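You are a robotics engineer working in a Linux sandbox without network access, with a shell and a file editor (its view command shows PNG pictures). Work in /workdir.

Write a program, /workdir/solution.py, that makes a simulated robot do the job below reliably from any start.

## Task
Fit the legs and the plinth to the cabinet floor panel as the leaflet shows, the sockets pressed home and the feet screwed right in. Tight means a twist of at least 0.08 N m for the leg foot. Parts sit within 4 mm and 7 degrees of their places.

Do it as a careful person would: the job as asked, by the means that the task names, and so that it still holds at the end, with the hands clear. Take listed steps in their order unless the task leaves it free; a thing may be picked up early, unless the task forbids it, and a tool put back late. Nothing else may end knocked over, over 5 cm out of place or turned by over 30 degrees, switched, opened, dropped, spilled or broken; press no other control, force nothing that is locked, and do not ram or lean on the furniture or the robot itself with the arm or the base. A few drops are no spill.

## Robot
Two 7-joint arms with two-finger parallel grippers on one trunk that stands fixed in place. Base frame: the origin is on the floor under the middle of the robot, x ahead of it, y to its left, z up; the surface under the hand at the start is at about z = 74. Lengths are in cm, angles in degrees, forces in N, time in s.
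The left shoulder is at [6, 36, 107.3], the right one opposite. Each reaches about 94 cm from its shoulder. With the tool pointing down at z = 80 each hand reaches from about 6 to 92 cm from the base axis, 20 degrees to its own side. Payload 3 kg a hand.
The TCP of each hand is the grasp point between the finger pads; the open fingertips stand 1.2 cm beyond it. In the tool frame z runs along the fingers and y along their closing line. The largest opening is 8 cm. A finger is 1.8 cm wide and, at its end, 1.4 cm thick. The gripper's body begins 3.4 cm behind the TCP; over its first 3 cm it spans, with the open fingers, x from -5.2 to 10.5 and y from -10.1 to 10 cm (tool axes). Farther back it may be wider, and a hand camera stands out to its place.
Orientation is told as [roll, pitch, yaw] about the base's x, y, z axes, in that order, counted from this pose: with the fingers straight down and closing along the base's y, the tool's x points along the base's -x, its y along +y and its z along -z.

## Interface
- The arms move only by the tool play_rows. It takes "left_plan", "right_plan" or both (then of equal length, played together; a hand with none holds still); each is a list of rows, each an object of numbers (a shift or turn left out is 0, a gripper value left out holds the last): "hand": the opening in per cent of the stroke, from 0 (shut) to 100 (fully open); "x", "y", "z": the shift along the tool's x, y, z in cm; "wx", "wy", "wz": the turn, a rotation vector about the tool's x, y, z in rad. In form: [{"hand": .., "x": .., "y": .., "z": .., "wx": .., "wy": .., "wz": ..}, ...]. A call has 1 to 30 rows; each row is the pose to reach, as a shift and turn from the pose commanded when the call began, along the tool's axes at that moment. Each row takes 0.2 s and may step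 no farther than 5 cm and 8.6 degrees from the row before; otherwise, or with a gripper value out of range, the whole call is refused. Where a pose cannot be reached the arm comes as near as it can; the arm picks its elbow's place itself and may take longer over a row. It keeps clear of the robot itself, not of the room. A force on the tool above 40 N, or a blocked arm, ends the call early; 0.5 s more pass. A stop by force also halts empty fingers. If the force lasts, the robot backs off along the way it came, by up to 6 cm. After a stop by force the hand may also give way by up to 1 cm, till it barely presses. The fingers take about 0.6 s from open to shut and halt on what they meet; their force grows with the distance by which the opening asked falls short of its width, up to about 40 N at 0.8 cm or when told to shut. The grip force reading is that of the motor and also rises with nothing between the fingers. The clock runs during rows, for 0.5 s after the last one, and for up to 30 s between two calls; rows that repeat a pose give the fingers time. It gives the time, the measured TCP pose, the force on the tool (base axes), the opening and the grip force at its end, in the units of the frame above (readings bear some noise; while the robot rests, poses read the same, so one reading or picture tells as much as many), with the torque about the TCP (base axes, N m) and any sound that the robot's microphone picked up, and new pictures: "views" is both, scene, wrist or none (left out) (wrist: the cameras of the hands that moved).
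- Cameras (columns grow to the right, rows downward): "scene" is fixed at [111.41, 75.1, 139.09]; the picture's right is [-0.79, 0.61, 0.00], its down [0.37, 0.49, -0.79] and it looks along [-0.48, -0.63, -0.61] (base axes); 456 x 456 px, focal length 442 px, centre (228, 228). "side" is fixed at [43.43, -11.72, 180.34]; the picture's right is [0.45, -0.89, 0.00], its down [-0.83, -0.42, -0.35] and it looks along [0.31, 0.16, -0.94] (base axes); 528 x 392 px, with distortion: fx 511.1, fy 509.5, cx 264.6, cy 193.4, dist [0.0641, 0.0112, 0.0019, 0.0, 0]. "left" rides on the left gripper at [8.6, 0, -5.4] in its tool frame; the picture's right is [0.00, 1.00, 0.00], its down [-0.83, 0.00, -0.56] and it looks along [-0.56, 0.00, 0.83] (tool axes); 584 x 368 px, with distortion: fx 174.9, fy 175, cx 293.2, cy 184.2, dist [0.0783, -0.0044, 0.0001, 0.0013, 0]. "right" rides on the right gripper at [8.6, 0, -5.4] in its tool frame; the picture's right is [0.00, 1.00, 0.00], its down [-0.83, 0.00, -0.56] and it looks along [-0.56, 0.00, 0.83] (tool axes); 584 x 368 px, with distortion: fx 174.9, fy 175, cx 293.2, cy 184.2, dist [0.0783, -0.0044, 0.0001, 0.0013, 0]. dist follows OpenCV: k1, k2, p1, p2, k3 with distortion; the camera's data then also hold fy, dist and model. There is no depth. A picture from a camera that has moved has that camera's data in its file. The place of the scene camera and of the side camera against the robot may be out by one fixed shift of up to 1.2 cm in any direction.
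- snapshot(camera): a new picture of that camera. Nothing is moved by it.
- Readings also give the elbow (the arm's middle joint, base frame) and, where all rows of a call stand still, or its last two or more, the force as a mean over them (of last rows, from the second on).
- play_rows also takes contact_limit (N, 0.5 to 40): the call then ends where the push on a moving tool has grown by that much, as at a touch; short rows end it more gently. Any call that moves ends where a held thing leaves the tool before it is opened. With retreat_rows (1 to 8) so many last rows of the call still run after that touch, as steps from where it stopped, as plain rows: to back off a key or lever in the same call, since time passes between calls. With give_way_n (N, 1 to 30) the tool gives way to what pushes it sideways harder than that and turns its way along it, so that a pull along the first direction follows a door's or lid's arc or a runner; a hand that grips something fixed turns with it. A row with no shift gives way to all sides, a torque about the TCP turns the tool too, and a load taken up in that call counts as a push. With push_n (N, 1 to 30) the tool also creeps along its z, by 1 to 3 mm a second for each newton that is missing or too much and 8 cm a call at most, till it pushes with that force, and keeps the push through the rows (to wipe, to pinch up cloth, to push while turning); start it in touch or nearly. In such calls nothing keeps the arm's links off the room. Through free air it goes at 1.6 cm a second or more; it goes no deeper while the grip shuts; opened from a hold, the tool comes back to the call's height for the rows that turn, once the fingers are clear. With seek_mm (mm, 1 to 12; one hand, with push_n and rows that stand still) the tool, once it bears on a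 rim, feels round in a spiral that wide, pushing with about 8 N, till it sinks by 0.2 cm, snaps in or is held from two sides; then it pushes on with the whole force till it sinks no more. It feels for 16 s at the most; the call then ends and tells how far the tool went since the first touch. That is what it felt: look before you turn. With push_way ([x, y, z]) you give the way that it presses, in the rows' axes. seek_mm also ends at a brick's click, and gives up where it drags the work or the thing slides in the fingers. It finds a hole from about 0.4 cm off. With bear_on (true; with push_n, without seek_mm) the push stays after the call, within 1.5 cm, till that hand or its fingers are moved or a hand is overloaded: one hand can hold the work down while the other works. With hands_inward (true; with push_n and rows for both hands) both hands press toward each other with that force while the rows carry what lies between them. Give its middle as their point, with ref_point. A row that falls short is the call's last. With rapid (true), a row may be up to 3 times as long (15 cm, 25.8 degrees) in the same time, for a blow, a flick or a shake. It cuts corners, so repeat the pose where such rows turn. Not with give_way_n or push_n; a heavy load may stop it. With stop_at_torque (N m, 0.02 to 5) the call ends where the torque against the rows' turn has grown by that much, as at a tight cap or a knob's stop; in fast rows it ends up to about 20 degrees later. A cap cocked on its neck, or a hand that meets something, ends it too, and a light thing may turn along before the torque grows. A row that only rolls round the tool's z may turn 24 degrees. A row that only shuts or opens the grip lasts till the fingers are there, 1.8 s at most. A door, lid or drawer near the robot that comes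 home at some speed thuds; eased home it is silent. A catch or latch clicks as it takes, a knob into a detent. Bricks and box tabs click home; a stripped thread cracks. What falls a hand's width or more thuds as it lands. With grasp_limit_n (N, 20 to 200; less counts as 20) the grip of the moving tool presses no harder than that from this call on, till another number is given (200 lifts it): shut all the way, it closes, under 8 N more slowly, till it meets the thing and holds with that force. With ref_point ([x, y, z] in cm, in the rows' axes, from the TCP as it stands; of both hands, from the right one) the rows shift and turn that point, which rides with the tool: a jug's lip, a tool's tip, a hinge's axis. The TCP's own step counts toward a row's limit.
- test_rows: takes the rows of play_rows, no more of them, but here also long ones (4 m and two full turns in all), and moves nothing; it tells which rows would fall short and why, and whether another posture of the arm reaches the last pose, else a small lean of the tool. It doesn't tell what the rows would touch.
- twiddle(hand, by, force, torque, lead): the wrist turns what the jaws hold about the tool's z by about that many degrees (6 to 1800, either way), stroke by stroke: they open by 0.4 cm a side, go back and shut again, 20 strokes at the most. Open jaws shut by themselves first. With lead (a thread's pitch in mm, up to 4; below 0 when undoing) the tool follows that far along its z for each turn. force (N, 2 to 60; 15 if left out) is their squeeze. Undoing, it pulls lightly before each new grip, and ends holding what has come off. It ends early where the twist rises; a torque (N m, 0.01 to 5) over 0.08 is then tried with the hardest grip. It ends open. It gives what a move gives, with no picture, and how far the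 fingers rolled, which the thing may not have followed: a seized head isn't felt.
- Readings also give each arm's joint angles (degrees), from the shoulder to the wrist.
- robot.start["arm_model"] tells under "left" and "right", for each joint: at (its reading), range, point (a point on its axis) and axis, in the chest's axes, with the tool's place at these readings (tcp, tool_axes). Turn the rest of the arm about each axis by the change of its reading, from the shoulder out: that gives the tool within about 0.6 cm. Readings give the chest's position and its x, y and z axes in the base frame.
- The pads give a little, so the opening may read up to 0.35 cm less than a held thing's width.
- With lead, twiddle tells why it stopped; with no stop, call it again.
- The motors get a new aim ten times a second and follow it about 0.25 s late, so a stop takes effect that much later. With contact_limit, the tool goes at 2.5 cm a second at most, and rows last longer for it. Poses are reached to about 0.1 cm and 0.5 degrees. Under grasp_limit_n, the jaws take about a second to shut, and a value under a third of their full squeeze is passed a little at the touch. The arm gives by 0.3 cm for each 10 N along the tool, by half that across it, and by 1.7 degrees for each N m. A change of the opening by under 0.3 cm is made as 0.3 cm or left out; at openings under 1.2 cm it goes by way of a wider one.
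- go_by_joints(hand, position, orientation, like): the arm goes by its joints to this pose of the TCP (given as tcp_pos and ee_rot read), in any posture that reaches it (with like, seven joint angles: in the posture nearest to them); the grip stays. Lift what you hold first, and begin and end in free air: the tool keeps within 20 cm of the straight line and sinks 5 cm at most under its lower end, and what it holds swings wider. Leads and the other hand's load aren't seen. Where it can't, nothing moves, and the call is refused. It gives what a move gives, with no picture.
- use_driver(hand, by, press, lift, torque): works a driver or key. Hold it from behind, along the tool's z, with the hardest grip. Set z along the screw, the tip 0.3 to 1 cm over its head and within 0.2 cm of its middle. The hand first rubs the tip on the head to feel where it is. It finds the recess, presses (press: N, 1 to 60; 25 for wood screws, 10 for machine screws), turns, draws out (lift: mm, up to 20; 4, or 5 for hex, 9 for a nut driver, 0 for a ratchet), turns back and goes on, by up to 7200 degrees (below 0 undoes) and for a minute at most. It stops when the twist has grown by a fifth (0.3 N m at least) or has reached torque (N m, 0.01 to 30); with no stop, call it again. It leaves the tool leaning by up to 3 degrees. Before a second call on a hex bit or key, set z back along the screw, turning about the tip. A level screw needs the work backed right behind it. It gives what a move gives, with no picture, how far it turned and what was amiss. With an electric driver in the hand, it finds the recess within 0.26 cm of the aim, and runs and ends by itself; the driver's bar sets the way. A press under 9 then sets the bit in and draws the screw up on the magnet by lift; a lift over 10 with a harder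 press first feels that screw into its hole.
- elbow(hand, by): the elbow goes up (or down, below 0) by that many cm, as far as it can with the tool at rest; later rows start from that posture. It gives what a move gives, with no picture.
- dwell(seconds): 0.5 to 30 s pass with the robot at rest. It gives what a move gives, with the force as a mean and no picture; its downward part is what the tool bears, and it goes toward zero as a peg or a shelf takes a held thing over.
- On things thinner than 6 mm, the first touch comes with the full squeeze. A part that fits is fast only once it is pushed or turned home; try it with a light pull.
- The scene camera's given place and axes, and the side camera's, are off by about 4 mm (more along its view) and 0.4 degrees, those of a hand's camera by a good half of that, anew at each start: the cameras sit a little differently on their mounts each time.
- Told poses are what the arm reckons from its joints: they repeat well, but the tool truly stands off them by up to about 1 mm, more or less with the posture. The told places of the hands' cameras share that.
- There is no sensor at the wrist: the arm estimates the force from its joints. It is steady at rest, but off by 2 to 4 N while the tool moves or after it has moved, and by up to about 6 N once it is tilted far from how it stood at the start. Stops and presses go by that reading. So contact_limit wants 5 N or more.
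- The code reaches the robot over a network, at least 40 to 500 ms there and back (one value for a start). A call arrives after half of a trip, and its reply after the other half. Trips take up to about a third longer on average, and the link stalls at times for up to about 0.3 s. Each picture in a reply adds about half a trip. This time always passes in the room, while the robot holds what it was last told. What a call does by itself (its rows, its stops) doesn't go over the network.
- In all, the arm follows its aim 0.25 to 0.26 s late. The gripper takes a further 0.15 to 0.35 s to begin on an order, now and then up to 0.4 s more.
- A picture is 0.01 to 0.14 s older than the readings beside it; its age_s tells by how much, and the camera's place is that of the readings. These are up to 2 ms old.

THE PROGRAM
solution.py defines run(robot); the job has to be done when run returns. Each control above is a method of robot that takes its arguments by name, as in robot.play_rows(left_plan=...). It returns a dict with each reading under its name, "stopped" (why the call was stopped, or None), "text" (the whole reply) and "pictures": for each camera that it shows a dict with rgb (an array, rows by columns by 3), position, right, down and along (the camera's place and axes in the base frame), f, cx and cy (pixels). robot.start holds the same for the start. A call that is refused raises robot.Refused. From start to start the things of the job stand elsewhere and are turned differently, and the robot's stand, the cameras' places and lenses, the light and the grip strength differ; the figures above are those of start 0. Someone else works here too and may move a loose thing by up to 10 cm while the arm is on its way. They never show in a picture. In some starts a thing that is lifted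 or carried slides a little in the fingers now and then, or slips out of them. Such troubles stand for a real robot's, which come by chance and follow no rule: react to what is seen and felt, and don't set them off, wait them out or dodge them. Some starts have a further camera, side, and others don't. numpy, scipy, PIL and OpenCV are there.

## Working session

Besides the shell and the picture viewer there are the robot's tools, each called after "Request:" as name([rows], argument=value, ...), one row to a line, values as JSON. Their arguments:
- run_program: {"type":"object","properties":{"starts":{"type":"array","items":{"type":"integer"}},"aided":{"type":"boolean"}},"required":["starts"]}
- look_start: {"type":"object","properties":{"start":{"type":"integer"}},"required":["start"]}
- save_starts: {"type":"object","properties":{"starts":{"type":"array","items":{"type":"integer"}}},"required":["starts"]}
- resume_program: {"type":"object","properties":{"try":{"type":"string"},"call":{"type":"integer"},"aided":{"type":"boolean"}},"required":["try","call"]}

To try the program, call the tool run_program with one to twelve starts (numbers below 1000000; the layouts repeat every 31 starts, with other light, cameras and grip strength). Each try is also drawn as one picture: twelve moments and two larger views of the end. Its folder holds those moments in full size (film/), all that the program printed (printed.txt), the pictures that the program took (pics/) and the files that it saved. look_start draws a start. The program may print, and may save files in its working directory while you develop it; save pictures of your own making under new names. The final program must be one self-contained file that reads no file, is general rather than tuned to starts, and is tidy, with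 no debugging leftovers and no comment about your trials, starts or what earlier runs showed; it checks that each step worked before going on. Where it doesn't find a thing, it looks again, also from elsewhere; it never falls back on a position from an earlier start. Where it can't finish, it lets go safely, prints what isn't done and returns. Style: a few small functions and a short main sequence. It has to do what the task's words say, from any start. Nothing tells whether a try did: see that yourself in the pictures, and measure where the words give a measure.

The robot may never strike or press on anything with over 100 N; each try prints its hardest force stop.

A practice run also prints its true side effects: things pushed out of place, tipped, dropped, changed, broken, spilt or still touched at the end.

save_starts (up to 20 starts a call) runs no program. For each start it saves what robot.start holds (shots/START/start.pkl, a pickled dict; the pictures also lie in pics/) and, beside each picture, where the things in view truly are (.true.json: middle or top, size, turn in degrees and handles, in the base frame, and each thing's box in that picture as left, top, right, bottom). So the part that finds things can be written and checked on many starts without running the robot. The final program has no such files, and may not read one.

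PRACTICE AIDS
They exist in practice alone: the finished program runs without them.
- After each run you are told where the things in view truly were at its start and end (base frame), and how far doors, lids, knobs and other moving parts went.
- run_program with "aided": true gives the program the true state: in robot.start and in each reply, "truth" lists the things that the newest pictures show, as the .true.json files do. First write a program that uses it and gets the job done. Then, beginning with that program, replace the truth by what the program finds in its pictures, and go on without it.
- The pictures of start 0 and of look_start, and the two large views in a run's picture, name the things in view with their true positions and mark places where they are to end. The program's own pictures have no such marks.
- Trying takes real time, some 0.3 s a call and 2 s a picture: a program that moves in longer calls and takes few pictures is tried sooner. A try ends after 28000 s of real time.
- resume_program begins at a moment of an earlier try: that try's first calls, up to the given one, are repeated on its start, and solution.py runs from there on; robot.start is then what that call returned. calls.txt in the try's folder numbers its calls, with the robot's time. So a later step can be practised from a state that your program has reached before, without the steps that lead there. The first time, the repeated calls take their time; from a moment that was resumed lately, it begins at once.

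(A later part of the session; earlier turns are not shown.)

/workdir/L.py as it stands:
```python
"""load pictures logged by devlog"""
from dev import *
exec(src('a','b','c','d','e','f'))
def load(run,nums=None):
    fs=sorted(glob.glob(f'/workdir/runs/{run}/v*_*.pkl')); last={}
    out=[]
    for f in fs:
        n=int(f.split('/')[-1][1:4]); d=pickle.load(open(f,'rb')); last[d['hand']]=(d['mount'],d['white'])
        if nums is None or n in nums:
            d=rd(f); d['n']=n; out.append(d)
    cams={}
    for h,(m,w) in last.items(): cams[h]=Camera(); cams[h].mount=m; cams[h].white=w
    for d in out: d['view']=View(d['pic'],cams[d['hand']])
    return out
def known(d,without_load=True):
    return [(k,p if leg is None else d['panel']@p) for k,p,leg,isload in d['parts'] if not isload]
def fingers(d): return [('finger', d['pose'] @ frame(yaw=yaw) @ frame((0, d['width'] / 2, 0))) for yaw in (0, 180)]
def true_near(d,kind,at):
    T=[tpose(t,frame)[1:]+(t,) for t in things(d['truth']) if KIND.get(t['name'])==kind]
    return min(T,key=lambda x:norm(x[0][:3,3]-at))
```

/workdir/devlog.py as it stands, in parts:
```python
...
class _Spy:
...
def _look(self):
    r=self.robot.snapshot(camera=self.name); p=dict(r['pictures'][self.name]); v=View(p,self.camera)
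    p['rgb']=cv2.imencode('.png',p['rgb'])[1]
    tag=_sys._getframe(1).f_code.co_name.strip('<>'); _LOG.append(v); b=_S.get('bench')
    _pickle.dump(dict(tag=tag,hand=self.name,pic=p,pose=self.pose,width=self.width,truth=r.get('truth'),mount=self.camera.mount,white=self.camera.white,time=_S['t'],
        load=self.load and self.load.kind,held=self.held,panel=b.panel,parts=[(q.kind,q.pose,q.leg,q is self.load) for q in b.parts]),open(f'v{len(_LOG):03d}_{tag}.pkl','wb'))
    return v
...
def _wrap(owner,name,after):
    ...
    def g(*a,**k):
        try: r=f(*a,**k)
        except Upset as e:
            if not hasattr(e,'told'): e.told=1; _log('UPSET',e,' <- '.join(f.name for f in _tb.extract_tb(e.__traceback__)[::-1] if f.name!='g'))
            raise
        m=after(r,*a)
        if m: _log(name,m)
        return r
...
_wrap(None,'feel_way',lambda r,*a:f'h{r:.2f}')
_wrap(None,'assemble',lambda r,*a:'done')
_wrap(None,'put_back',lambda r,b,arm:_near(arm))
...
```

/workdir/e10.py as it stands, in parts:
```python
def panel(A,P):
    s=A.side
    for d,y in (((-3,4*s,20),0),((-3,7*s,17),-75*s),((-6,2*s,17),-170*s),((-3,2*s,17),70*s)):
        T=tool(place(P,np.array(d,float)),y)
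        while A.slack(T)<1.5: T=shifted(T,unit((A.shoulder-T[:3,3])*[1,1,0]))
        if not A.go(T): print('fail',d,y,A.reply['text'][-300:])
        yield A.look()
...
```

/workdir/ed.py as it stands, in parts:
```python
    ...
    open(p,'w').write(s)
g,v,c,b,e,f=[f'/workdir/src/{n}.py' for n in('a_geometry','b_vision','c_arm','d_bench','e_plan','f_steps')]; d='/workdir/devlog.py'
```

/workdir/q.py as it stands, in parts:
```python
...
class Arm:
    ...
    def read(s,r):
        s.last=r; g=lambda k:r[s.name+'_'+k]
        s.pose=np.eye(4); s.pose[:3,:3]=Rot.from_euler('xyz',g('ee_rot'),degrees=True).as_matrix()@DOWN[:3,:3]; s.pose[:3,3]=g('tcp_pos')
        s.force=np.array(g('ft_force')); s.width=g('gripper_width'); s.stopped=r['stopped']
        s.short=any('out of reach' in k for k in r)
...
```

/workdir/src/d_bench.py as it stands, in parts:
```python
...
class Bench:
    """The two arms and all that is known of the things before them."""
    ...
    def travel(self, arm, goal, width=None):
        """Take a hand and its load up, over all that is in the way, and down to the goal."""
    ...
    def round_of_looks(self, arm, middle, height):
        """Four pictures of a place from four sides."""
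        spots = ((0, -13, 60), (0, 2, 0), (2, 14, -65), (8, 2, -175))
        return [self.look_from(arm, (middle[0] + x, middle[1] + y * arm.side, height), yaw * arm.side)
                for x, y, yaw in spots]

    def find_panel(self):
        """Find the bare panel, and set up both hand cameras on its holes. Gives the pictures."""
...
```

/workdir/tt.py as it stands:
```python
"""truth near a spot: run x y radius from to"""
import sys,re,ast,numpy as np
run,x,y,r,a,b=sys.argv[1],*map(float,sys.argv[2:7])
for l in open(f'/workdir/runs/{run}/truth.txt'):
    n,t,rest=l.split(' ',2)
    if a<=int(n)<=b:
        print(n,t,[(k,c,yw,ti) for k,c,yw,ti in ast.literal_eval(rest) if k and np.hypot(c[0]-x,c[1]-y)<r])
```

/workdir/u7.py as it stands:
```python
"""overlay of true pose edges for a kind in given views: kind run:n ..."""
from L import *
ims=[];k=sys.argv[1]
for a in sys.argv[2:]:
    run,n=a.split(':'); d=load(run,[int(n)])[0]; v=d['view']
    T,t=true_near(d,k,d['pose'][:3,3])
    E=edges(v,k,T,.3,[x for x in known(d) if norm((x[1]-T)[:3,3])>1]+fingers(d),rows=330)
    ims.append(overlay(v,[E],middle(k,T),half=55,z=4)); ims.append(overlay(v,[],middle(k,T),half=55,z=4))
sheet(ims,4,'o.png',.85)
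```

View /workdir/o2.png

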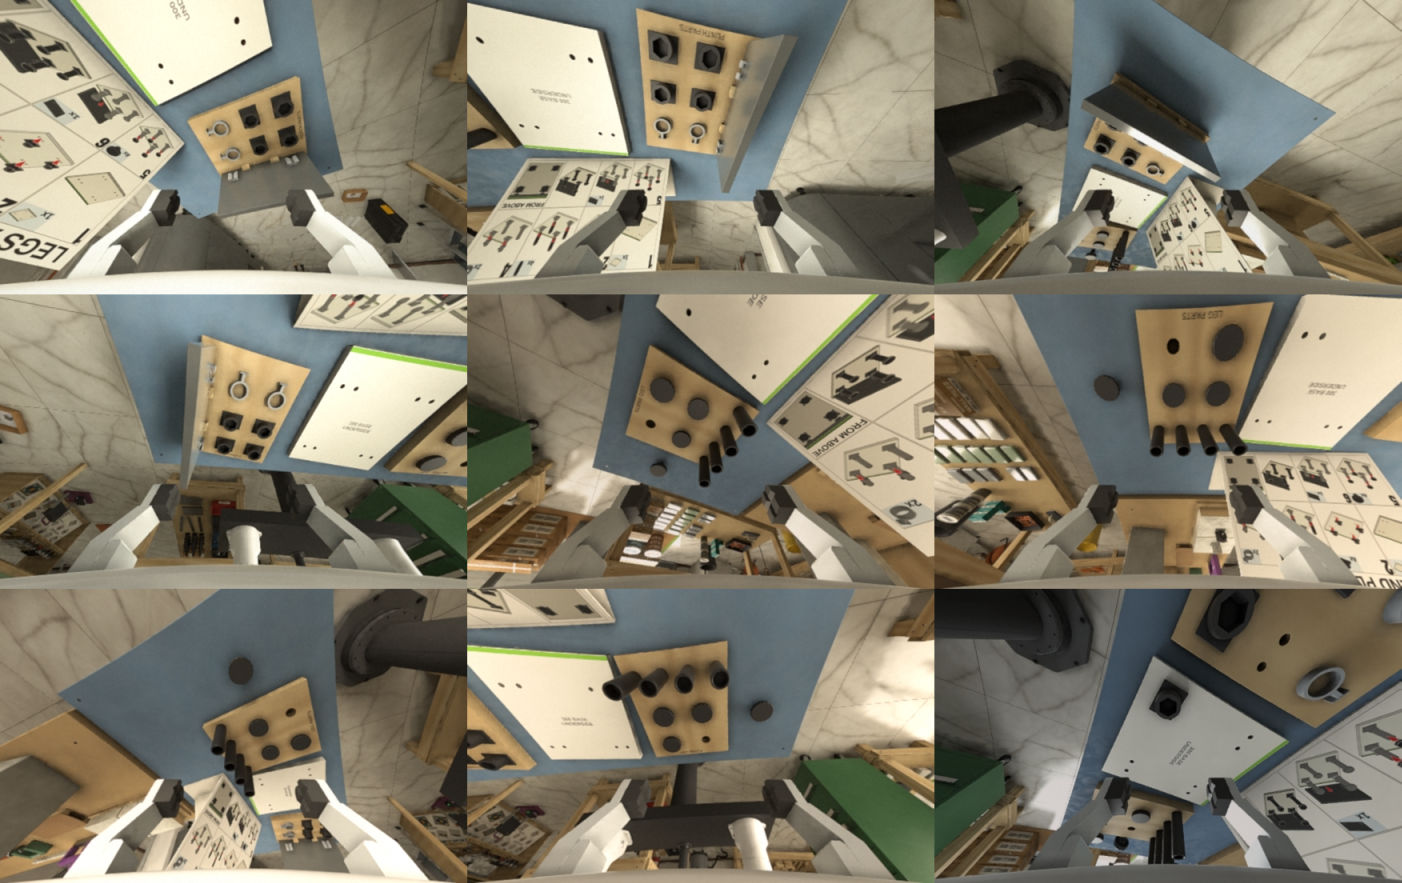

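```bash
cd /workdir && python3 - <<'E'
from ed import *
s=open('devlog.py').read()
s=s.replace("_LOG.append(v)","_LOG.append(0)")
s=s.replace("_wrap(None,'assemble'","_wrap(Bench,'travel',lambda r,b,arm,g,*a:(_S.get('joints') or g is arm.rest) and f\"{arm.name} {g[:3,3]} {arm.reply[arm.name+'_joint angles']}\")\n_wrap(None,'assemble'")
open('devlog.py','w').write(s)
E
cat > xs.py <<'E'
_S['joints']=1
def _run(robot):
    b=Bench(robot); b.find_panel()
    for arm in b.arms: b.round_of_looks(arm,(72,b.panel[1,3]+32*arm.side),105)
    b.travel(b.arms[1],b.arms[1].rest)
E
cat mk.sh ed.py; ./mk.sh devlog.py xs.py; python3 - <<'E'
import pickle
s=pickle.load(open('/workdir/shots/0/start.pkl','rb'))
print(s['arm_model']['left']['range'], s['arm_model']['right']['range'])
E
nohup sh -c 'for i in $(seq 1 20); do top -b -n1 | head -14 | tail -9 | cut -c1-110; sleep 15; done' > /tmp/top.txt 2>&1 &
```

```text
#!/bin/bash
# mk.sh [extra files]: solution.py = src/* + extras
cd /workdir; python3 - "$@" <<'PY'
import sys,glob
open('solution.py','w').write('\n\n'.join(open(f).read() for f in sorted(glob.glob('src/*.py')))+''.join(open(f).read() for f in sys.argv[1:]))
PY
python3 -m py_compile solution.py && wc -l solution.py
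import re
def sub(p,a,b):
    s=open(p).read(); assert s.count(a)==1,(p,s.count(a),a); open(p,'w').write(s.replace(a,b))
def fn(p,name,new):
    """replace a whole function or method"""
    s=open(p).read(); m=re.search(rf'^( *)def {name}\(.*?(?=\n+^\1(?:def |@|class |[A-Za-z#])|\n+^(?:def |class |[A-Z#])|\n*\Z)',s,re.S|re.M); assert m,name
    if not new: s=s[:m.start()]+s[m.end():].lstrip('\n')
    else: s=s[:m.start()]+new.strip('\n')+s[m.end():]
    open(p,'w').write(s)
g,v,c,b,e,f=[f'/workdir/src/{n}.py' for n in('a_geometry','b_vision','c_arm','d_bench','e_plan','f_steps')]; d='/workdir/devlog.py'
1271 solution.py
[[-164.0, 164.0], [-99.0, 99.0], [-164.0, 164.0], [6.0, 174.0], [-164.0, 164.0], [-33.0, 179.0], [-209.0, 119.0]] [[-164.0, 164.0], [-99.0, 99.0], [-164.0, 164.0], [6.0, 174.0], [-164.0, 164.0], [-33.0, 179.0], [-209.0, 119.0]]
```

Request:
run_program(starts=[1012,1013,1014,1015,1016,1018,1019,1020,1021,1022], aided=true)

```text
start 1012: the program ran to its end; ended at 93 s after 43 calls; force stops 0; side effects: none; picture: runs/022_start1012/film.png
truly, at the start (base frame, cm): cabinet floor panel middle [72.5, 10.4, 74.9], turned -84.0 degrees; leg tube middle [83.2, -11.4, 80.2], turned -89.0 degrees; leg tube middle [83.4, -17.4, 80.2], turned -89.0 degrees; leg tube middle [83.5, -23.4, 80.2], turned -89.0 degrees; leg tube middle [83.6, -29.4, 80.2], turned -89.0 degrees; plinth clip middle [81.9, 43.0, 77.1], turned -87.0 degrees; plinth clip middle [82.4, 34.0, 77.1], turned -87.0 degrees; plinth middle [74.2, 49.7, 83.6], turned 3.0 degrees; leg socket middle [65.1, 42.2, 77.1], turned -87.0 degrees; leg foot middle [64.8, -15.8, 76.1], turned -89.0 degrees; leg socket middle [65.5, 33.2, 77.1], turned -87.0 degrees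; leg foot middle [75.2, -34.3, 75.8], turned -155.0 degrees; leg socket middle [73.1, 42.6, 77.1], turned -87.0 degrees; leg foot middle [73.8, -15.6, 76.1], turned -89.0 degrees; leg socket middle [73.5, 33.6, 77.1], turned -87.0 degrees; leg foot middle [74.0, -25.6, 76.1], turned -89.0 degrees
truly, at the end (base frame, cm): cabinet floor panel middle [72.5, 10.4, 74.9], turned -84.0 degrees; leg tube middle [83.2, -11.4, 80.2], turned -89.0 degrees; leg tube middle [83.4, -17.4, 80.2], turned -89.0 degrees; leg tube middle [83.5, -23.4, 80.2], turned -89.0 degrees; leg tube middle [83.6, -29.4, 80.2], turned -89.0 degrees; plinth clip middle [81.9, 43.0, 77.1], turned -87.0 degrees; plinth clip middle [82.4, 34.0, 77.1], turned -87.0 degrees; plinth middle [74.2, 49.7, 83.6], turned 3.0 degrees; leg socket middle [65.1, 42.2, 77.1], turned -87.0 degrees; leg foot middle [64.8, -15.8, 76.1], turned -89.0 degrees; leg socket middle [65.5, 33.2, 77.1], turned -87.0 degrees; leg foot middle [75.2, -34.3, 75.8], turned -155.0 degrees; leg socket middle [73.1, 42.6, 77.1], turned -87.0 degrees; leg foot middle [73.8, -15.6, 76.1], turned -89.0 degrees; leg socket middle [73.5, 33.6, 77.1], turned -87.0 degrees; leg foot middle [74.0, -25.6, 76.1], turned -89.0 degrees

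start 1013: the program ran to its end; ended at 85 s after 43 calls; force stops 0; side effects: none; picture: runs/022_start1013/film.png
truly, at the start (base frame, cm): cabinet floor panel middle [72.4, 9.3, 74.9], turned -95.0 degrees; leg tube middle [80.5, -11.9, 80.2], turned -81.0 degrees; leg tube middle [81.5, -17.8, 80.2], turned -81.0 degrees; leg tube middle [82.4, -23.7, 80.2], turned -81.0 degrees; leg tube middle [83.4, -29.7, 80.2], turned -81.0 degrees; plinth clip middle [82.5, 42.2, 77.1], turned -92.0 degrees; plinth clip middle [82.2, 33.2, 77.1], turned -92.0 degrees; plinth middle [75.4, 49.6, 83.6], turned -2.0 degrees; leg socket middle [65.6, 42.8, 77.1], turned -92.0 degrees; leg foot middle [62.9, -18.8, 76.1], turned -81.0 degrees; leg socket middle [65.3, 33.8, 77.1], turned -92.0 degrees; leg foot middle [64.5, -28.6, 76.1], turned -81.0 degrees; leg socket middle [73.6, 42.6, 77.1], turned -92.0 degrees; leg foot middle [71.8, -17.3, 76.1], turned -81.0 degrees; leg socket middle [73.3, 33.6, 77.1], turned -92.0 degrees; leg foot middle [73.3, -27.2, 76.1], turned -81.0 degrees
truly, at the end (base frame, cm): cabinet floor panel middle [72.4, 9.3, 74.9], turned -95.0 degrees; leg tube middle [80.5, -11.9, 80.2], turned -81.0 degrees; leg tube middle [81.5, -17.8, 80.2], turned -81.0 degrees; leg tube middle [82.4, -23.7, 80.2], turned -81.0 degrees; leg tube middle [83.4, -29.7, 80.2], turned -81.0 degrees; plinth clip middle [82.5, 42.2, 77.1], turned -92.0 degrees; plinth clip middle [82.2, 33.2, 77.1], turned -92.0 degrees; plinth middle [75.4, 49.6, 83.6], turned -2.0 degrees; leg socket middle [65.6, 42.8, 77.1], turned -92.0 degrees; leg foot middle [62.9, -18.8, 76.1], turned -81.0 degrees; leg socket middle [65.3, 33.8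, 77.1], turned -92.0 degrees; leg foot middle [64.5, -28.6, 76.1], turned -81.0 degrees; leg socket middle [73.6, 42.6, 77.1], turned -92.0 degrees; leg foot middle [71.8, -17.3, 76.1], turned -81.0 degrees; leg socket middle [73.3, 33.6, 77.1], turned -92.0 degrees; leg foot middle [73.3, -27.2, 76.1], turned -81.0 degrees

start 1014: the program ran to its end; ended at 81 s after 43 calls; force stops 0; side effects: none; picture: runs/022_start1014/film.png
truly, at the start (base frame, cm): cabinet floor panel middle [72.7, 11.9, 74.9], turned -90.0 degrees; leg tube middle [82.2, -11.5, 80.2], turned -81.0 degrees; leg tube middle [83.1, -17.4, 80.2], turned -81.0 degrees; leg tube middle [84.0, -23.3, 80.2], turned -81.0 degrees; leg tube middle [85.0, -29.2, 80.2], turned -81.0 degrees; plinth clip middle [76.7, 42.2, 77.1], turned -89.0 degrees; plinth clip middle [76.8, 33.2, 77.1], turned -89.0 degrees; plinth middle [69.2, 49.2, 83.6], turned 1.0 degrees; leg socket middle [59.8, 42.0, 77.1], turned -89.0 degrees; leg foot middle [64.5, -18.2, 76.1], turned -81.0 degrees; leg socket middle [59.9, 33.0, 77.1], turned -89.0 degrees; leg foot middle [66.1, -28.1, 76.1], turned -81.0 degrees; leg socket middle [67.8, 42.1, 77.1], turned -89.0 degrees; leg foot middle [73.4, -16.9, 76.1], turned -81.0 degrees; leg socket middle [67.9, 33.1, 77.1], turned -89.0 degrees; leg foot middle [75.0, -26.7, 76.1], turned -81.0 degrees
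truly, at the end (base frame, cm): cabinet floor panel middle [72.7, 11.9, 74.9], turned -90.0 degrees; leg tube middle [82.2, -11.5, 80.2], turned -81.0 degrees; leg tube middle [83.1, -17.4, 80.2], turned -81.0 degrees; leg tube middle [84.0, -23.3, 80.2], turned -81.0 degrees; leg tube middle [85.0, -29.2, 80.2], turned -81.0 degrees; plinth clip middle [76.7, 42.2, 77.1], turned -89.0 degrees; plinth clip middle [76.8, 33.2, 77.1], turned -89.0 degrees; plinth middle [69.2, 49.2, 83.6], turned 1.0 degrees; leg socket middle [59.8, 42.0, 77.1], turned -89.0 degrees; leg foot middle [64.5, -18.2, 76.1], turned -81.0 degrees; leg socket middle [59.9, 33.0, 77.1], turned -89.0 degrees; leg foot middle [66.1, -28.1, 76.1], turned -81.0 degrees; leg socket middle [67.8, 42.1, 77.1], turned -89.0 degrees; leg foot middle [73.4, -16.9, 76.1], turned -81.0 degrees; leg socket middle [67.9, 33.1, 77.1], turned -89.0 degrees; leg foot middle [75.0, -26.7, 76.1], turned -81.0 degrees

start 1015: the program ran to its end; ended at 81 s after 43 calls; force stops 0; side effects: none; picture: runs/022_start1015/film.png
truly, at the start (base frame, cm): cabinet floor panel middle [73.8, 8.2, 74.9], turned -90.0 degrees; leg tube middle [84.3, -13.7, 80.2], turned -96.0 degrees; leg tube middle [83.6, -19.7, 80.2], turned -96.0 degrees; leg tube middle [83.0, -25.6, 80.2], turned -96.0 degrees; leg tube middle [82.3, -31.6, 80.2], turned -96.0 degrees; plinth clip middle [81.2, 37.6, 77.1], turned -98.0 degrees; plinth clip middle [79.9, 28.7, 77.1], turned -98.0 degrees; plinth middle [74.9, 45.7, 83.6], turned -8.0 degrees; leg socket middle [64.5, 40.0, 77.1], turned -98.0 degrees; leg foot middle [65.5, -15.6, 76.1], turned -96.0 degrees; leg socket middle [63.2, 31.1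, 77.1], turned -98.0 degrees; leg foot middle [64.2, -35.1, 75.8], turned -58.0 degrees; leg socket middle [72.4, 38.9, 77.1], turned -98.0 degrees; leg foot middle [74.4, -16.6, 76.1], turned -96.0 degrees; leg socket middle [71.1, 30.0, 77.1], turned -98.0 degrees; leg foot middle [73.3, -26.5, 76.1], turned -96.0 degrees
truly, at the end (base frame, cm): cabinet floor panel middle [73.8, 8.2, 74.9], turned -90.0 degrees; leg tube middle [84.3, -13.7, 80.2], turned -96.0 degrees; leg tube middle [83.6, -19.7, 80.2], turned -96.0 degrees; leg tube middle [83.0, -25.6, 80.2], turned -96.0 degrees; leg tube middle [82.3, -31.6, 80.2], turned -96.0 degrees; plinth clip middle [81.2, 37.6, 77.1], turned -98.0 degrees; plinth clip middle [79.9, 28.7, 77.1], turned -98.0 degrees; plinth middle [74.9, 45.7, 83.6], turned -8.0 degrees; leg socket middle [64.5, 40.0, 77.1], turned -98.0 degrees; leg foot middle [65.5, -15.6, 76.1], turned -96.0 degrees; leg socket middle [63.2, 31.1, 77.1], turned -98.0 degrees; leg foot middle [64.2, -35.1, 75.8], turned -58.0 degrees; leg socket middle [72.4, 38.9, 77.1], turned -98.0 degrees; leg foot middle [74.4, -16.6, 76.1], turned -96.0 degrees; leg socket middle [71.1, 30.0, 77.1], turned -98.0 degrees; leg foot middle [73.3, -26.5, 76.1], turned -96.0 degrees

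start 1016: the program ran to its end; ended at 86 s after 43 calls; force stops 0; side effects: none; picture: runs/022_start1016/film.png
truly, at the start (base frame, cm): cabinet floor panel middle [72.7, 14.1, 74.9], turned -88.0 degrees; leg tube middle [82.7, -6.1, 80.2], turned -89.0 degrees; leg tube middle [82.8, -12.1, 80.2], turned -89.0 degrees; leg tube middle [82.8, -18.1, 80.2], turned -89.0 degrees; leg tube middle [82.9, -24.1, 80.2], turned -89.0 degrees; plinth clip middle [81.8, 45.3, 77.1], turned -106.0 degrees; plinth clip middle [79.4, 36.7, 77.1], turned -106.0 degrees; plinth middle [76.6, 54.1, 83.6], turned -16.0 degrees; leg socket middle [65.5, 49.9, 77.1], turned -106.0 degrees; leg foot middle [64.2, -10.3, 76.1], turned -89.0 degrees; leg socket middle [63.1, 41.2, 77.1], turned -106.0 degrees; leg foot middle [64.4, -20.3, 76.1], turned -89.0 degrees; leg socket middle [73.2, 47.7, 77.1], turned -106.0 degrees; leg foot middle [73.2, -10.2, 76.1], turned -89.0 degrees; leg socket middle [70.8, 39.1, 77.1], turned -106.0 degrees; leg foot middle [75.7, -29.5, 75.7], turned 54.0 degrees
truly, at the end (base frame, cm): cabinet floor panel middle [72.7, 14.1, 74.9], turned -88.0 degrees; leg tube middle [82.7, -6.1, 80.2], turned -89.0 degrees; leg tube middle [82.8, -12.1, 80.2], turned -89.0 degrees; leg tube middle [82.8, -18.1, 80.2], turned -89.0 degrees; leg tube middle [82.9, -24.1, 80.2], turned -89.0 degrees; plinth clip middle [81.8, 45.3, 77.1], turned -106.0 degrees; plinth clip middle [79.4, 36.7, 77.1], turned -106.0 degrees; plinth middle [76.6, 54.1, 83.6], turned -16.0 degrees; leg socket middle [65.5, 49.9, 77.1], turned -106.0 degrees; leg foot middle [64.2, -10.3, 76.1], turned -89.0 degrees; leg socket middle [63.1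, 41.2, 77.1], turned -106.0 degrees; leg foot middle [64.4, -20.3, 76.1], turned -89.0 degrees; leg socket middle [73.2, 47.7, 77.1], turned -106.0 degrees; leg foot middle [73.2, -10.2, 76.1], turned -89.0 degrees; leg socket middle [70.8, 39.1, 77.1], turned -106.0 degrees; leg foot middle [75.7, -29.5, 75.7], turned 54.0 degrees

start 1018: the program ran to its end; ended at 91 s after 43 calls; force stops 0; side effects: none; picture: runs/022_start1018/film.png
truly, at the start (base frame, cm): cabinet floor panel middle [72.6, 19.0, 74.9], turned -91.0 degrees; leg tube middle [84.2, -0.8, 80.2], turned -92.0 degrees; leg tube middle [84.0, -6.8, 80.2], turned -92.0 degrees; leg tube middle [83.7, -12.8, 80.2], turned -92.0 degrees; leg tube middle [83.5, -18.8, 80.2], turned -92.0 degrees; plinth clip middle [79.0, 49.0, 77.1], turned -101.0 degrees; plinth clip middle [77.3, 40.2, 77.1], turned -101.0 degrees; plinth middle [73.2, 57.4, 83.6], turned -11.0 degrees; leg socket middle [62.5, 52.3, 77.1], turned -101.0 degrees; leg foot middle [65.6, -4.0, 76.1], turned -92.0 degrees; leg socket middle [60.7, 43.5, 77.1], turned -101.0 degrees; leg foot middle [65.2, -14.0, 76.1], turned -92.0 degrees; leg socket middle [70.3, 50.7, 77.1], turned -101.0 degrees; leg foot middle [74.6, -4.4, 76.1], turned -92.0 degrees; leg socket middle [68.6, 41.9, 77.1], turned -101.0 degrees; leg foot middle [74.2, -14.4, 76.1], turned -92.0 degrees
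truly, at the end (base frame, cm): cabinet floor panel middle [72.6, 19.0, 74.9], turned -91.0 degrees; leg tube middle [84.2, -0.8, 80.2], turned -92.0 degrees; leg tube middle [84.0, -6.8, 80.2], turned -92.0 degrees; leg tube middle [83.7, -12.8, 80.2], turned -92.0 degrees; leg tube middle [83.5, -18.8, 80.2], turned -92.0 degrees; plinth clip middle [79.0, 49.0, 77.1], turned -101.0 degrees; plinth clip middle [77.3, 40.2, 77.1], turned -101.0 degrees; plinth middle [73.2, 57.4, 83.6], turned -11.0 degrees; leg socket middle [62.5, 52.3, 77.1], turned -101.0 degrees; leg foot middle [65.6, -4.0, 76.1], turned -92.0 degrees; leg socket middle [60.7, 43.5, 77.1], turned -101.0 degrees; leg foot middle [65.2, -14.0, 76.1], turned -92.0 degrees; leg socket middle [70.3, 50.7, 77.1], turned -101.0 degrees; leg foot middle [74.6, -4.4, 76.1], turned -92.0 degrees; leg socket middle [68.6, 41.9, 77.1], turned -101.0 degrees; leg foot middle [74.2, -14.4, 76.1], turned -92.0 degrees

start 1019: the program ran to its end; ended at 91 s after 43 calls; force stops 0; side effects: none; picture: runs/022_start1019/film.png
truly, at the start (base frame, cm): cabinet floor panel middle [71.1, 7.0, 74.9], turned -89.0 degrees; leg tube middle [84.5, -11.3, 80.2], turned -89.0 degrees; leg tube middle [84.6, -17.3, 80.2], turned -89.0 degrees; leg tube middle [84.6, -23.3, 80.2], turned -89.0 degrees; leg tube middle [84.7, -29.3, 80.2], turned -89.0 degrees; plinth clip middle [81.9, 37.4, 77.1], turned -92.0 degrees; plinth clip middle [81.6, 28.4, 77.1], turned -92.0 degrees; plinth middle [74.7, 44.7, 83.6], turned -2.0 degrees; leg socket middle [65.0, 38.0, 77.1], turned -92.0 degrees; leg foot middle [66.1, -15.5, 76.1], turned -89.0 degrees; leg socket middle [64.7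, 29.0, 77.1], turned -92.0 degrees; leg foot middle [66.2, -25.5, 76.1], turned -89.0 degrees; leg socket middle [73.0, 37.7, 77.1], turned -92.0 degrees; leg foot middle [75.1, -15.4, 76.1], turned -89.0 degrees; leg socket middle [72.7, 28.7, 77.1], turned -92.0 degrees; leg foot middle [75.2, -25.4, 76.1], turned -89.0 degrees
truly, at the end (base frame, cm): cabinet floor panel middle [71.1, 7.0, 74.9], turned -89.0 degrees; leg tube middle [84.5, -11.3, 80.2], turned -89.0 degrees; leg tube middle [84.6, -17.3, 80.2], turned -89.0 degrees; leg tube middle [84.6, -23.3, 80.2], turned -89.0 degrees; leg tube middle [84.7, -29.3, 80.2], turned -89.0 degrees; plinth clip middle [81.9, 37.4, 77.1], turned -92.0 degrees; plinth clip middle [81.6, 28.4, 77.1], turned -92.0 degrees; plinth middle [74.7, 44.7, 83.6], turned -2.0 degrees; leg socket middle [65.0, 38.0, 77.1], turned -92.0 degrees; leg foot middle [66.1, -15.5, 76.1], turned -89.0 degrees; leg socket middle [64.7, 29.0, 77.1], turned -92.0 degrees; leg foot middle [66.2, -25.5, 76.1], turned -89.0 degrees; leg socket middle [73.0, 37.7, 77.1], turned -92.0 degrees; leg foot middle [75.1, -15.4, 76.1], turned -89.0 degrees; leg socket middle [72.7, 28.7, 77.1], turned -92.0 degrees; leg foot middle [75.2, -25.4, 76.1], turned -89.0 degrees

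start 1020: the program ran to its end; ended at 86 s after 43 calls; force stops 0; side effects: none; picture: runs/022_start1020/film.png
truly, at the start (base frame, cm): cabinet floor panel middle [74.0, 8.0, 74.9], turned -90.0 degrees; leg tube middle [83.2, -11.3, 80.2], turned -93.0 degrees; leg tube middle [82.8, -17.3, 80.2], turned -93.0 degrees; leg tube middle [82.5, -23.3, 80.2], turned -93.0 degrees; leg tube middle [82.1, -29.3, 80.2], turned -93.0 degrees; plinth clip middle [80.1, 37.8, 77.1], turned -99.0 degrees; plinth clip middle [78.7, 29.0, 77.1], turned -99.0 degrees; plinth middle [74.0, 46.0, 83.6], turned -9.0 degrees; leg socket middle [63.5, 40.5, 77.1], turned -99.0 degrees; leg foot middle [64.5, -14.3, 76.1], turned -93.0 degrees; leg socket middle [62.1, 31.6, 77.1], turned -99.0 degrees; leg foot middle [71.7, -34.7, 75.8], turned -14.0 degrees; leg socket middle [71.4, 39.2, 77.1], turned -99.0 degrees; leg foot middle [73.5, -14.8, 76.1], turned -93.0 degrees; leg socket middle [70.0, 30.4, 77.1], turned -99.0 degrees; leg foot middle [72.9, -24.8, 76.1], turned -93.0 degrees
truly, at the end (base frame, cm): cabinet floor panel middle [74.0, 8.0, 74.9], turned -90.0 degrees; leg tube middle [83.2, -11.3, 80.2], turned -93.0 degrees; leg tube middle [82.8, -17.3, 80.2], turned -93.0 degrees; leg tube middle [82.5, -23.3, 80.2], turned -93.0 degrees; leg tube middle [82.1, -29.3, 80.2], turned -93.0 degrees; plinth clip middle [80.1, 37.8, 77.1], turned -99.0 degrees; plinth clip middle [78.7, 29.0, 77.1], turned -99.0 degrees; plinth middle [74.0, 46.0, 83.6], turned -9.0 degrees; leg socket middle [63.5, 40.5, 77.1], turned -99.0 degrees; leg foot middle [64.5, -14.3, 76.1], turned -93.0 degrees; leg socket middle [62.1, 31.6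, 77.1], turned -99.0 degrees; leg foot middle [71.7, -34.7, 75.8], turned -14.0 degrees; leg socket middle [71.4, 39.2, 77.1], turned -99.0 degrees; leg foot middle [73.5, -14.8, 76.1], turned -93.0 degrees; leg socket middle [70.0, 30.4, 77.1], turned -99.0 degrees; leg foot middle [72.9, -24.8, 76.1], turned -93.0 degrees

start 1021: the program ran to its end; ended at 83 s after 43 calls; force stops 0; side effects: none; picture: runs/022_start1021/film.png
truly, at the start (base frame, cm): cabinet floor panel middle [72.4, 15.2, 74.9], turned -99.0 degrees; leg tube middle [84.8, -6.7, 80.2], turned -90.0 degrees; leg tube middle [84.7, -12.7, 80.2], turned -90.0 degrees; leg tube middle [84.7, -18.7, 80.2], turned -90.0 degrees; leg tube middle [84.6, -24.7, 80.2], turned -90.0 degrees; plinth clip middle [84.0, 47.2, 77.1], turned -89.0 degrees; plinth clip middle [84.1, 38.2, 77.1], turned -89.0 degrees; plinth middle [76.6, 54.2, 83.6], turned 1.0 degrees; leg socket middle [67.2, 47.1, 77.1], turned -89.0 degrees; leg foot middle [66.3, -10.5, 76.1], turned -90.0 degrees; leg socket middle [67.2, 38.1, 77.1], turned -89.0 degrees; leg foot middle [64.8, -28.7, 75.8], turned -17.0 degrees; leg socket middle [75.2, 47.1, 77.1], turned -89.0 degrees; leg foot middle [75.3, -10.6, 76.1], turned -90.0 degrees; leg socket middle [75.2, 38.1, 77.1], turned -89.0 degrees; leg foot middle [75.2, -20.6, 76.1], turned -90.0 degrees
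truly, at the end (base frame, cm): cabinet floor panel middle [72.4, 15.2, 74.9], turned -99.0 degrees; leg tube middle [84.8, -6.7, 80.2], turned -90.0 degrees; leg tube middle [84.7, -12.7, 80.2], turned -90.0 degrees; leg tube middle [84.7, -18.7, 80.2], turned -90.0 degrees; leg tube middle [84.6, -24.7, 80.2], turned -90.0 degrees; plinth clip middle [84.0, 47.2, 77.1], turned -89.0 degrees; plinth clip middle [84.1, 38.2, 77.1], turned -89.0 degrees; plinth middle [76.6, 54.2, 83.6], turned 1.0 degrees; leg socket middle [67.2, 47.1, 77.1], turned -89.0 degrees; leg foot middle [66.3, -10.5, 76.1], turned -90.0 degrees; leg socket middle [67.2, 38.1, 77.1], turned -89.0 degrees; leg foot middle [64.8, -28.7, 75.8], turned -17.0 degrees; leg socket middle [75.2, 47.1, 77.1], turned -89.0 degrees; leg foot middle [75.3, -10.6, 76.1], turned -90.0 degrees; leg socket middle [75.2, 38.1, 77.1], turned -89.0 degrees; leg foot middle [75.2, -20.6, 76.1], turned -90.0 degrees

start 1022: the program ran to its end; ended at 90 s after 43 calls; force stops 0; side effects: none; picture: runs/022_start1022/film.png
truly, at the start (base frame, cm): cabinet floor panel middle [69.5, 9.1, 74.9], turned -90.0 degrees; leg tube middle [83.0, -11.5, 80.2], turned -90.0 degrees; leg tube middle [83.0, -17.5, 80.2], turned -90.0 degrees; leg tube middle [83.0, -23.5, 80.2], turned -90.0 degrees; leg tube middle [83.0, -29.5, 80.2], turned -90.0 degrees; plinth clip middle [76.6, 41.2, 77.1], turned -83.0 degrees; plinth clip middle [77.6, 32.3, 77.1], turned -83.0 degrees; plinth middle [68.4, 47.4, 83.6], turned 7.0 degrees; leg socket middle [59.8, 39.2, 77.1], turned -83.0 degrees; leg foot middle [64.5, -15.5, 76.1], turned -90.0 degrees; leg socket middle [60.9, 30.3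, 77.1], turned -83.0 degrees; leg foot middle [64.4, -33.4, 75.8], turned -99.0 degrees; leg socket middle [67.8, 40.2, 77.1], turned -83.0 degrees; leg foot middle [73.5, -15.5, 76.1], turned -90.0 degrees; leg socket middle [68.8, 31.2, 77.1], turned -83.0 degrees; leg foot middle [73.5, -25.5, 76.1], turned -90.0 degrees
truly, at the end (base frame, cm): cabinet floor panel middle [69.5, 9.1, 74.9], turned -90.0 degrees; leg tube middle [83.0, -11.5, 80.2], turned -90.0 degrees; leg tube middle [83.0, -17.5, 80.2], turned -90.0 degrees; leg tube middle [83.0, -23.5, 80.2], turned -90.0 degrees; leg tube middle [83.0, -29.5, 80.2], turned -90.0 degrees; plinth clip middle [76.6, 41.2, 77.1], turned -83.0 degrees; plinth clip middle [77.6, 32.3, 77.1], turned -83.0 degrees; plinth middle [68.4, 47.4, 83.6], turned 7.0 degrees; leg socket middle [59.8, 39.2, 77.1], turned -83.0 degrees; leg foot middle [64.5, -15.5, 76.1], turned -90.0 degrees; leg socket middle [60.9, 30.3, 77.1], turned -83.0 degrees; leg foot middle [64.4, -33.4, 75.8], turned -99.0 degrees; leg socket middle [67.8, 40.2, 77.1], turned -83.0 degrees; leg foot middle [73.5, -15.5, 76.1], turned -90.0 degrees; leg socket middle [68.8, 31.2, 77.1], turned -83.0 degrees; leg foot middle [73.5, -25.5, 76.1], turned -90.0 degrees
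```

```bash
cd /workdir; sed -n 19,45p /tmp/top.txt; grep travel runs/022_start1016/log.txt | cut -c1-130
```

```text
  PID USER      PR  NI    VIRT    RES    SHR S  %CPU  %MEM     TIME+ COMMAND
    1 root      10 -10   65704  13632  10072 S   0.0   0.3   1:45.35 process_a+
    2 root      20   0       0      0      0 S   0.0   0.0   0:00.00 kthreadd
    3 root      20   0       0      0      0 S   0.0   0.0   0:00.00 pool_work+
    4 root       0 -20       0      0      0 I   0.0   0.0   0:00.00 kworker/R+
    5 root       0 -20       0      0      0 I   0.0   0.0   0:00.00 kworker/R+
    6 root       0 -20       0      0      0 I   0.0   0.0   0:00.00 kworker/R+
    7 root       0 -20       0      0      0 I   0.0   0.0   0:00.00 kworker/R+

  PID USER      PR  NI    VIRT    RES    SHR S  %CPU  %MEM     TIME+ COMMAND
14387 agent     20   0  432736 124400  50296 R   9.8   3.0   0:00.94 python3.13
14412 agent     20   0    8484   5608   3348 R   4.9   0.1   0:00.01 top
    1 root      10 -10   70972  17748  10072 S   0.0   0.4   1:45.59 process_a+
    2 root      20   0       0      0      0 S   0.0   0.0   0:00.00 kthreadd
    3 root      20   0       0      0      0 S   0.0   0.0   0:00.00 pool_work+
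    4 root       0 -20       0      0      0 I   0.0   0.0   0:00.00 kworker/R+
    5 root       0 -20       0      0      0 I   0.0   0.0   0:00.00 kworker/R+

  PID USER      PR  NI    VIRT    RES    SHR S  %CPU  %MEM     TIME+ COMMAND
14387 agent     20   0  456240 147948  50296 S  19.8   3.6   0:01.19 python3.13
    1 root      10 -10   76716  22200  10072 S   4.9   0.5   1:45.92 process_a+
14384 agent     20   0   19072  15364   8760 S   4.9   0.4   0:00.18 python3.13
14448 agent     20   0  416500 108268  50456 S   4.9   2.7   0:00.79 python3.13
    2 root      20   0       0      0      0 S   0.0   0.0   0:00.00 kthreadd
    3 root      20   0       0      0      0 S   0.0   0.0   0:00.00 pool_work+
    4 root       0 -20       0      0      0 I   0.0   0.0   0:00.00 kworker/R+
3s #1 travel right [ 48. -46. 103.] [-4.0, -17.2, -9.1, 143.5, -3.2, 53.5, -11.0]
5s #2 travel left [ 70.  14. 106.] [9.9, 24.0, 11.0, 87.4, -4.9, 69.4, 21.7]
9s #4 travel left [69.37 16.15 92.8 ] [17.5, 29.0, -0.2, 99.9, 0.4, 51.0, 87.2]
12s #6 travel left [69.33 18.15 95.8 ] [6.6, 25.8, 10.3, 100.4, -5.7, 54.1, 19.1]
15s #8 travel left [69.28 21.15 92.8 ] [-5.7, 28.1, 21.0, 103.3, -12.4, 50.9, -54.2]
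18s #10 travel left [66.37 16.09 92.8 ] [-17.0, 30.4, 39.2, 106.4, -24.2, 51.6, -136.2]
25s #13 travel left [ 48.  46. 103.] [-39.3, -18.9, 25.4, 143.3, 9.4, 54.3, -20.7]
29s #14 travel right [68.65 11.55 92.8 ] [34.1, 56.9, 5.8, 51.7, -5.2, 71.8, 109.0]
33s #16 travel right [69.47 10.15 95.8 ] [28.1, 54.6, 15.2, 52.5, -12.9, 74.2, 40.6]
36s #18 travel right [69.52  7.15 92.8 ] [18.8, 52.8, 25.6, 63.1, -21.5, 68.3, -31.9]
40s #20 travel right [66.44 12.1  92.8 ] [16.8, 58.5, 39.6, 59.3, -35.1, 72.9, -118.1]
47s #23 travel right [ 48. -46. 103.] [-39.3, -18.9, 25.2, 143.4, 9.8, 54.2, -21.2]
50s #24 travel left [ 72.    33.02 105.  ] [-26.3, 24.4, 34.4, 93.0, -14.6, 67.5, 71.6]
53s #26 travel left [ 72.    48.02 105.  ] [-43.3, 28.0, 40.5, 90.4, -19.0, 68.4, 0.5]
56s #28 travel left [ 74.    60.02 105.  ] [-49.8, 41.8, 45.8, 72.4, -29.3, 77.7, -70.7]
60s #30 travel left [ 80.    48.02 105.  ] [-39.4, 53.7, 57.4, 59.5, -42.9, 85.7, -167.6]
66s #33 travel left [ 48.  46. 103.] [-73.5, -31.1, 56.7, 141.7, 30.0, 60.6, -37.1]
69s #34 travel right [ 72.    -4.98 105.  ] [1.5, 40.9, 36.3, 69.0, -23.4, 77.6, 96.4]
72s #36 travel right [ 72.   -19.98 105.  ] [-23.9, 32.5, 48.1, 87.7, -24.8, 70.5, 27.5]
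75s #38 travel right [ 74.   -31.98 105.  ] [-40.2, 38.1, 58.3, 86.2, -33.3, 74.4, -43.3]
79s #40 travel right [ 80.   -19.98 105.  ] [-16.9, 58.2, 62.4, 54.1, -48.9, 89.6, -145.8]
86s #43 travel right [ 48. -46. 103.] [-136.1, 29.7, 125.4, 142.3, -28.4, 59.2, 8.5]
```

```bash
cd /workdir && python3 - <<'E'
import pickle
for s in range(31):
    d=pickle.load(open(f'shots/{s}/start.pkl','rb'))
    if s in(0,1,2,3,14,17,18): print(s,d['left_tcp_pos'],d['right_tcp_pos'],d['left_joint angles'],d['right_joint angles'],d['chest position'])
import glob,cv2,numpy as np
ims=[cv2.resize(cv2.imread(glob.glob(f'shots/{s}/pics/*scene.png')[0]),(228,228)) for s in range(30)]
cv2.imwrite('o.png',np.vstack([np.hstack(ims[i:i+6]) for i in range(0,30,6)]))
E
for s in 2 16; do grep -B8 "would meet" runs/021_start$s/log.txt | head -9 | cut -c1-150; done
```

```text
0 [59.21, 36.71, 98.97] [57.42, -16.63, 102.96] [-0.8, 3.0, 0.0, 127.7, 0.0, 49.3, -0.8] [15.9, 2.8, 4.8, 121.5, -0.3, 55.7, 20.8] [0.01, -0.01, 107.31]
1 [48.65, 33.03, 100.25] [64.42, -25.73, 107.66] [-0.7, -15.4, 4.7, 146.4, 1.6, 48.9, 2.7] [5.6, 7.6, 4.5, 108.1, -0.7, 64.4, 10.4] [-0.01, 0.0, 107.29]
2 [58.27, 25.52, 98.23] [55.57, -23.66, 100.32] [5.9, 3.8, 5.5, 127.9, -0.5, 48.3, 11.6] [9.6, -1.5, 4.3, 131.1, 0.1, 50.4, 13.9] [0.0, -0.0, 107.29]
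3 [53.34, 30.16, 98.44] [65.73, -22.35, 105.98] [3.6, -5.3, 3.4, 138.6, 0.4, 46.7, 6.7] [8.5, 11.7, 4.7, 105.0, -1.1, 63.3, 13.6] [0.0, 0.0, 107.29]
14 [52.3, 22.82, 105.06] [37.43, -63.85, 100.94] [9.6, -10.0, 6.1, 133.1, 1.3, 56.8, 15.0] [-42.1, -17.4, 0.6, 147.2, 0.3, 50.2, -41.8] [-0.01, -0.01, 107.3]
17 [44.23, 74.32, 100.0] [53.17, -23.27, 108.53] [-46.2, 3.6, 1.1, 125.2, -0.1, 51.2, -45.0] [8.1, -10.8, 6.6, 128.6, 1.4, 62.0, 14.0] [-0.01, 0.01, 107.31]
18 [63.02, 25.08, 104.7] [37.85, -63.32, 102.61] [6.5, 6.8, 4.5, 113.6, -0.6, 59.6, 11.2] [-41.1, -18.9, 0.4, 146.0, 0.2, 53.0, -40.8] [0.0, -0.01, 107.31]
385s #169     grip {} [75.29, 2.12, 77.79] F [0.5, 0.6, -1.3] w 5.47  
387s #171 follow_panel v48 q0.97 err[ 0.03 -0.2  -0.  ] yaw-0.3 lean0.0/0
387s #171 sits v48 socket q1.00 d[ 0.01 -0.02 -0.04] 0.6 err[-0.06 -0.23 -0.09] yaw0.3 lean0.0/0
387s #171 inspect socket 1 socket[75.4  2.  76.6]y91t0
387s #171 next_move tube [ 84.81 -30.88  74.28] -> leg 2 right tilt 0 cost 2.1
398s #174 sight v49 moved 0.05 err[ 0.12  0.07 -0.12] yaw1.1 lean0.0/0
400s #176 sight v50 moved 0.04 err[ 0.08  0.07 -0.12] yaw1.5 lean0.0/0
407s #179     grip {} [84.82, -30.87, 83.2] F [-0.5, -0.1, 2.0] w 3.12  
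414s #181     go {} [61.52, 19.94, 100.84] F [-0.8, -0.2, 1.1] w 3.12  {'right hand out of reach, approached as far as the arm can': 'row 16 (row 16: 
738s #278     grip {} [76.9, 4.96, 85.18] F [-0.9, -0.8, 0.5] w 4.49  
740s #280 follow_panel v78 q0.94 err[ 0.06  0.12 -0.  ] yaw0.1 lean0.0/0
740s #280 sits v78 tube q0.96 d[ 0.   -0.    0.03] 0.1 err[0.02 0.16 0.03] yaw0.2 lean0.0/0
740s #280 inspect tube 1 tube[76.8  4.7 82. ]y-89t0 socket[76.8  4.7 76.6]y91t0
740s #280 next_move tube [ 83.35 -11.89  74.28] -> leg 2 right tilt 12 cost 0.8
743s #282 sight v79 moved 0.21 err[ 0.11  0.21 -0.12] yaw-1.6 lean0.0/0
745s #284 sight v80 moved 0.04 err[ 0.13  0.25 -0.12] yaw-1.5 lean0.0/0
752s #287     grip {} [83.43, -11.57, 83.39] F [0.3, -2.4, 0.6] w 3.12  
759s #289     go {} [62.44, 24.02, 101.0] F [0.6, -1.2, 0.4] w 3.12  {'right hand out of reach, approached as far as the arm can': 'row 13 (row 13: th
```

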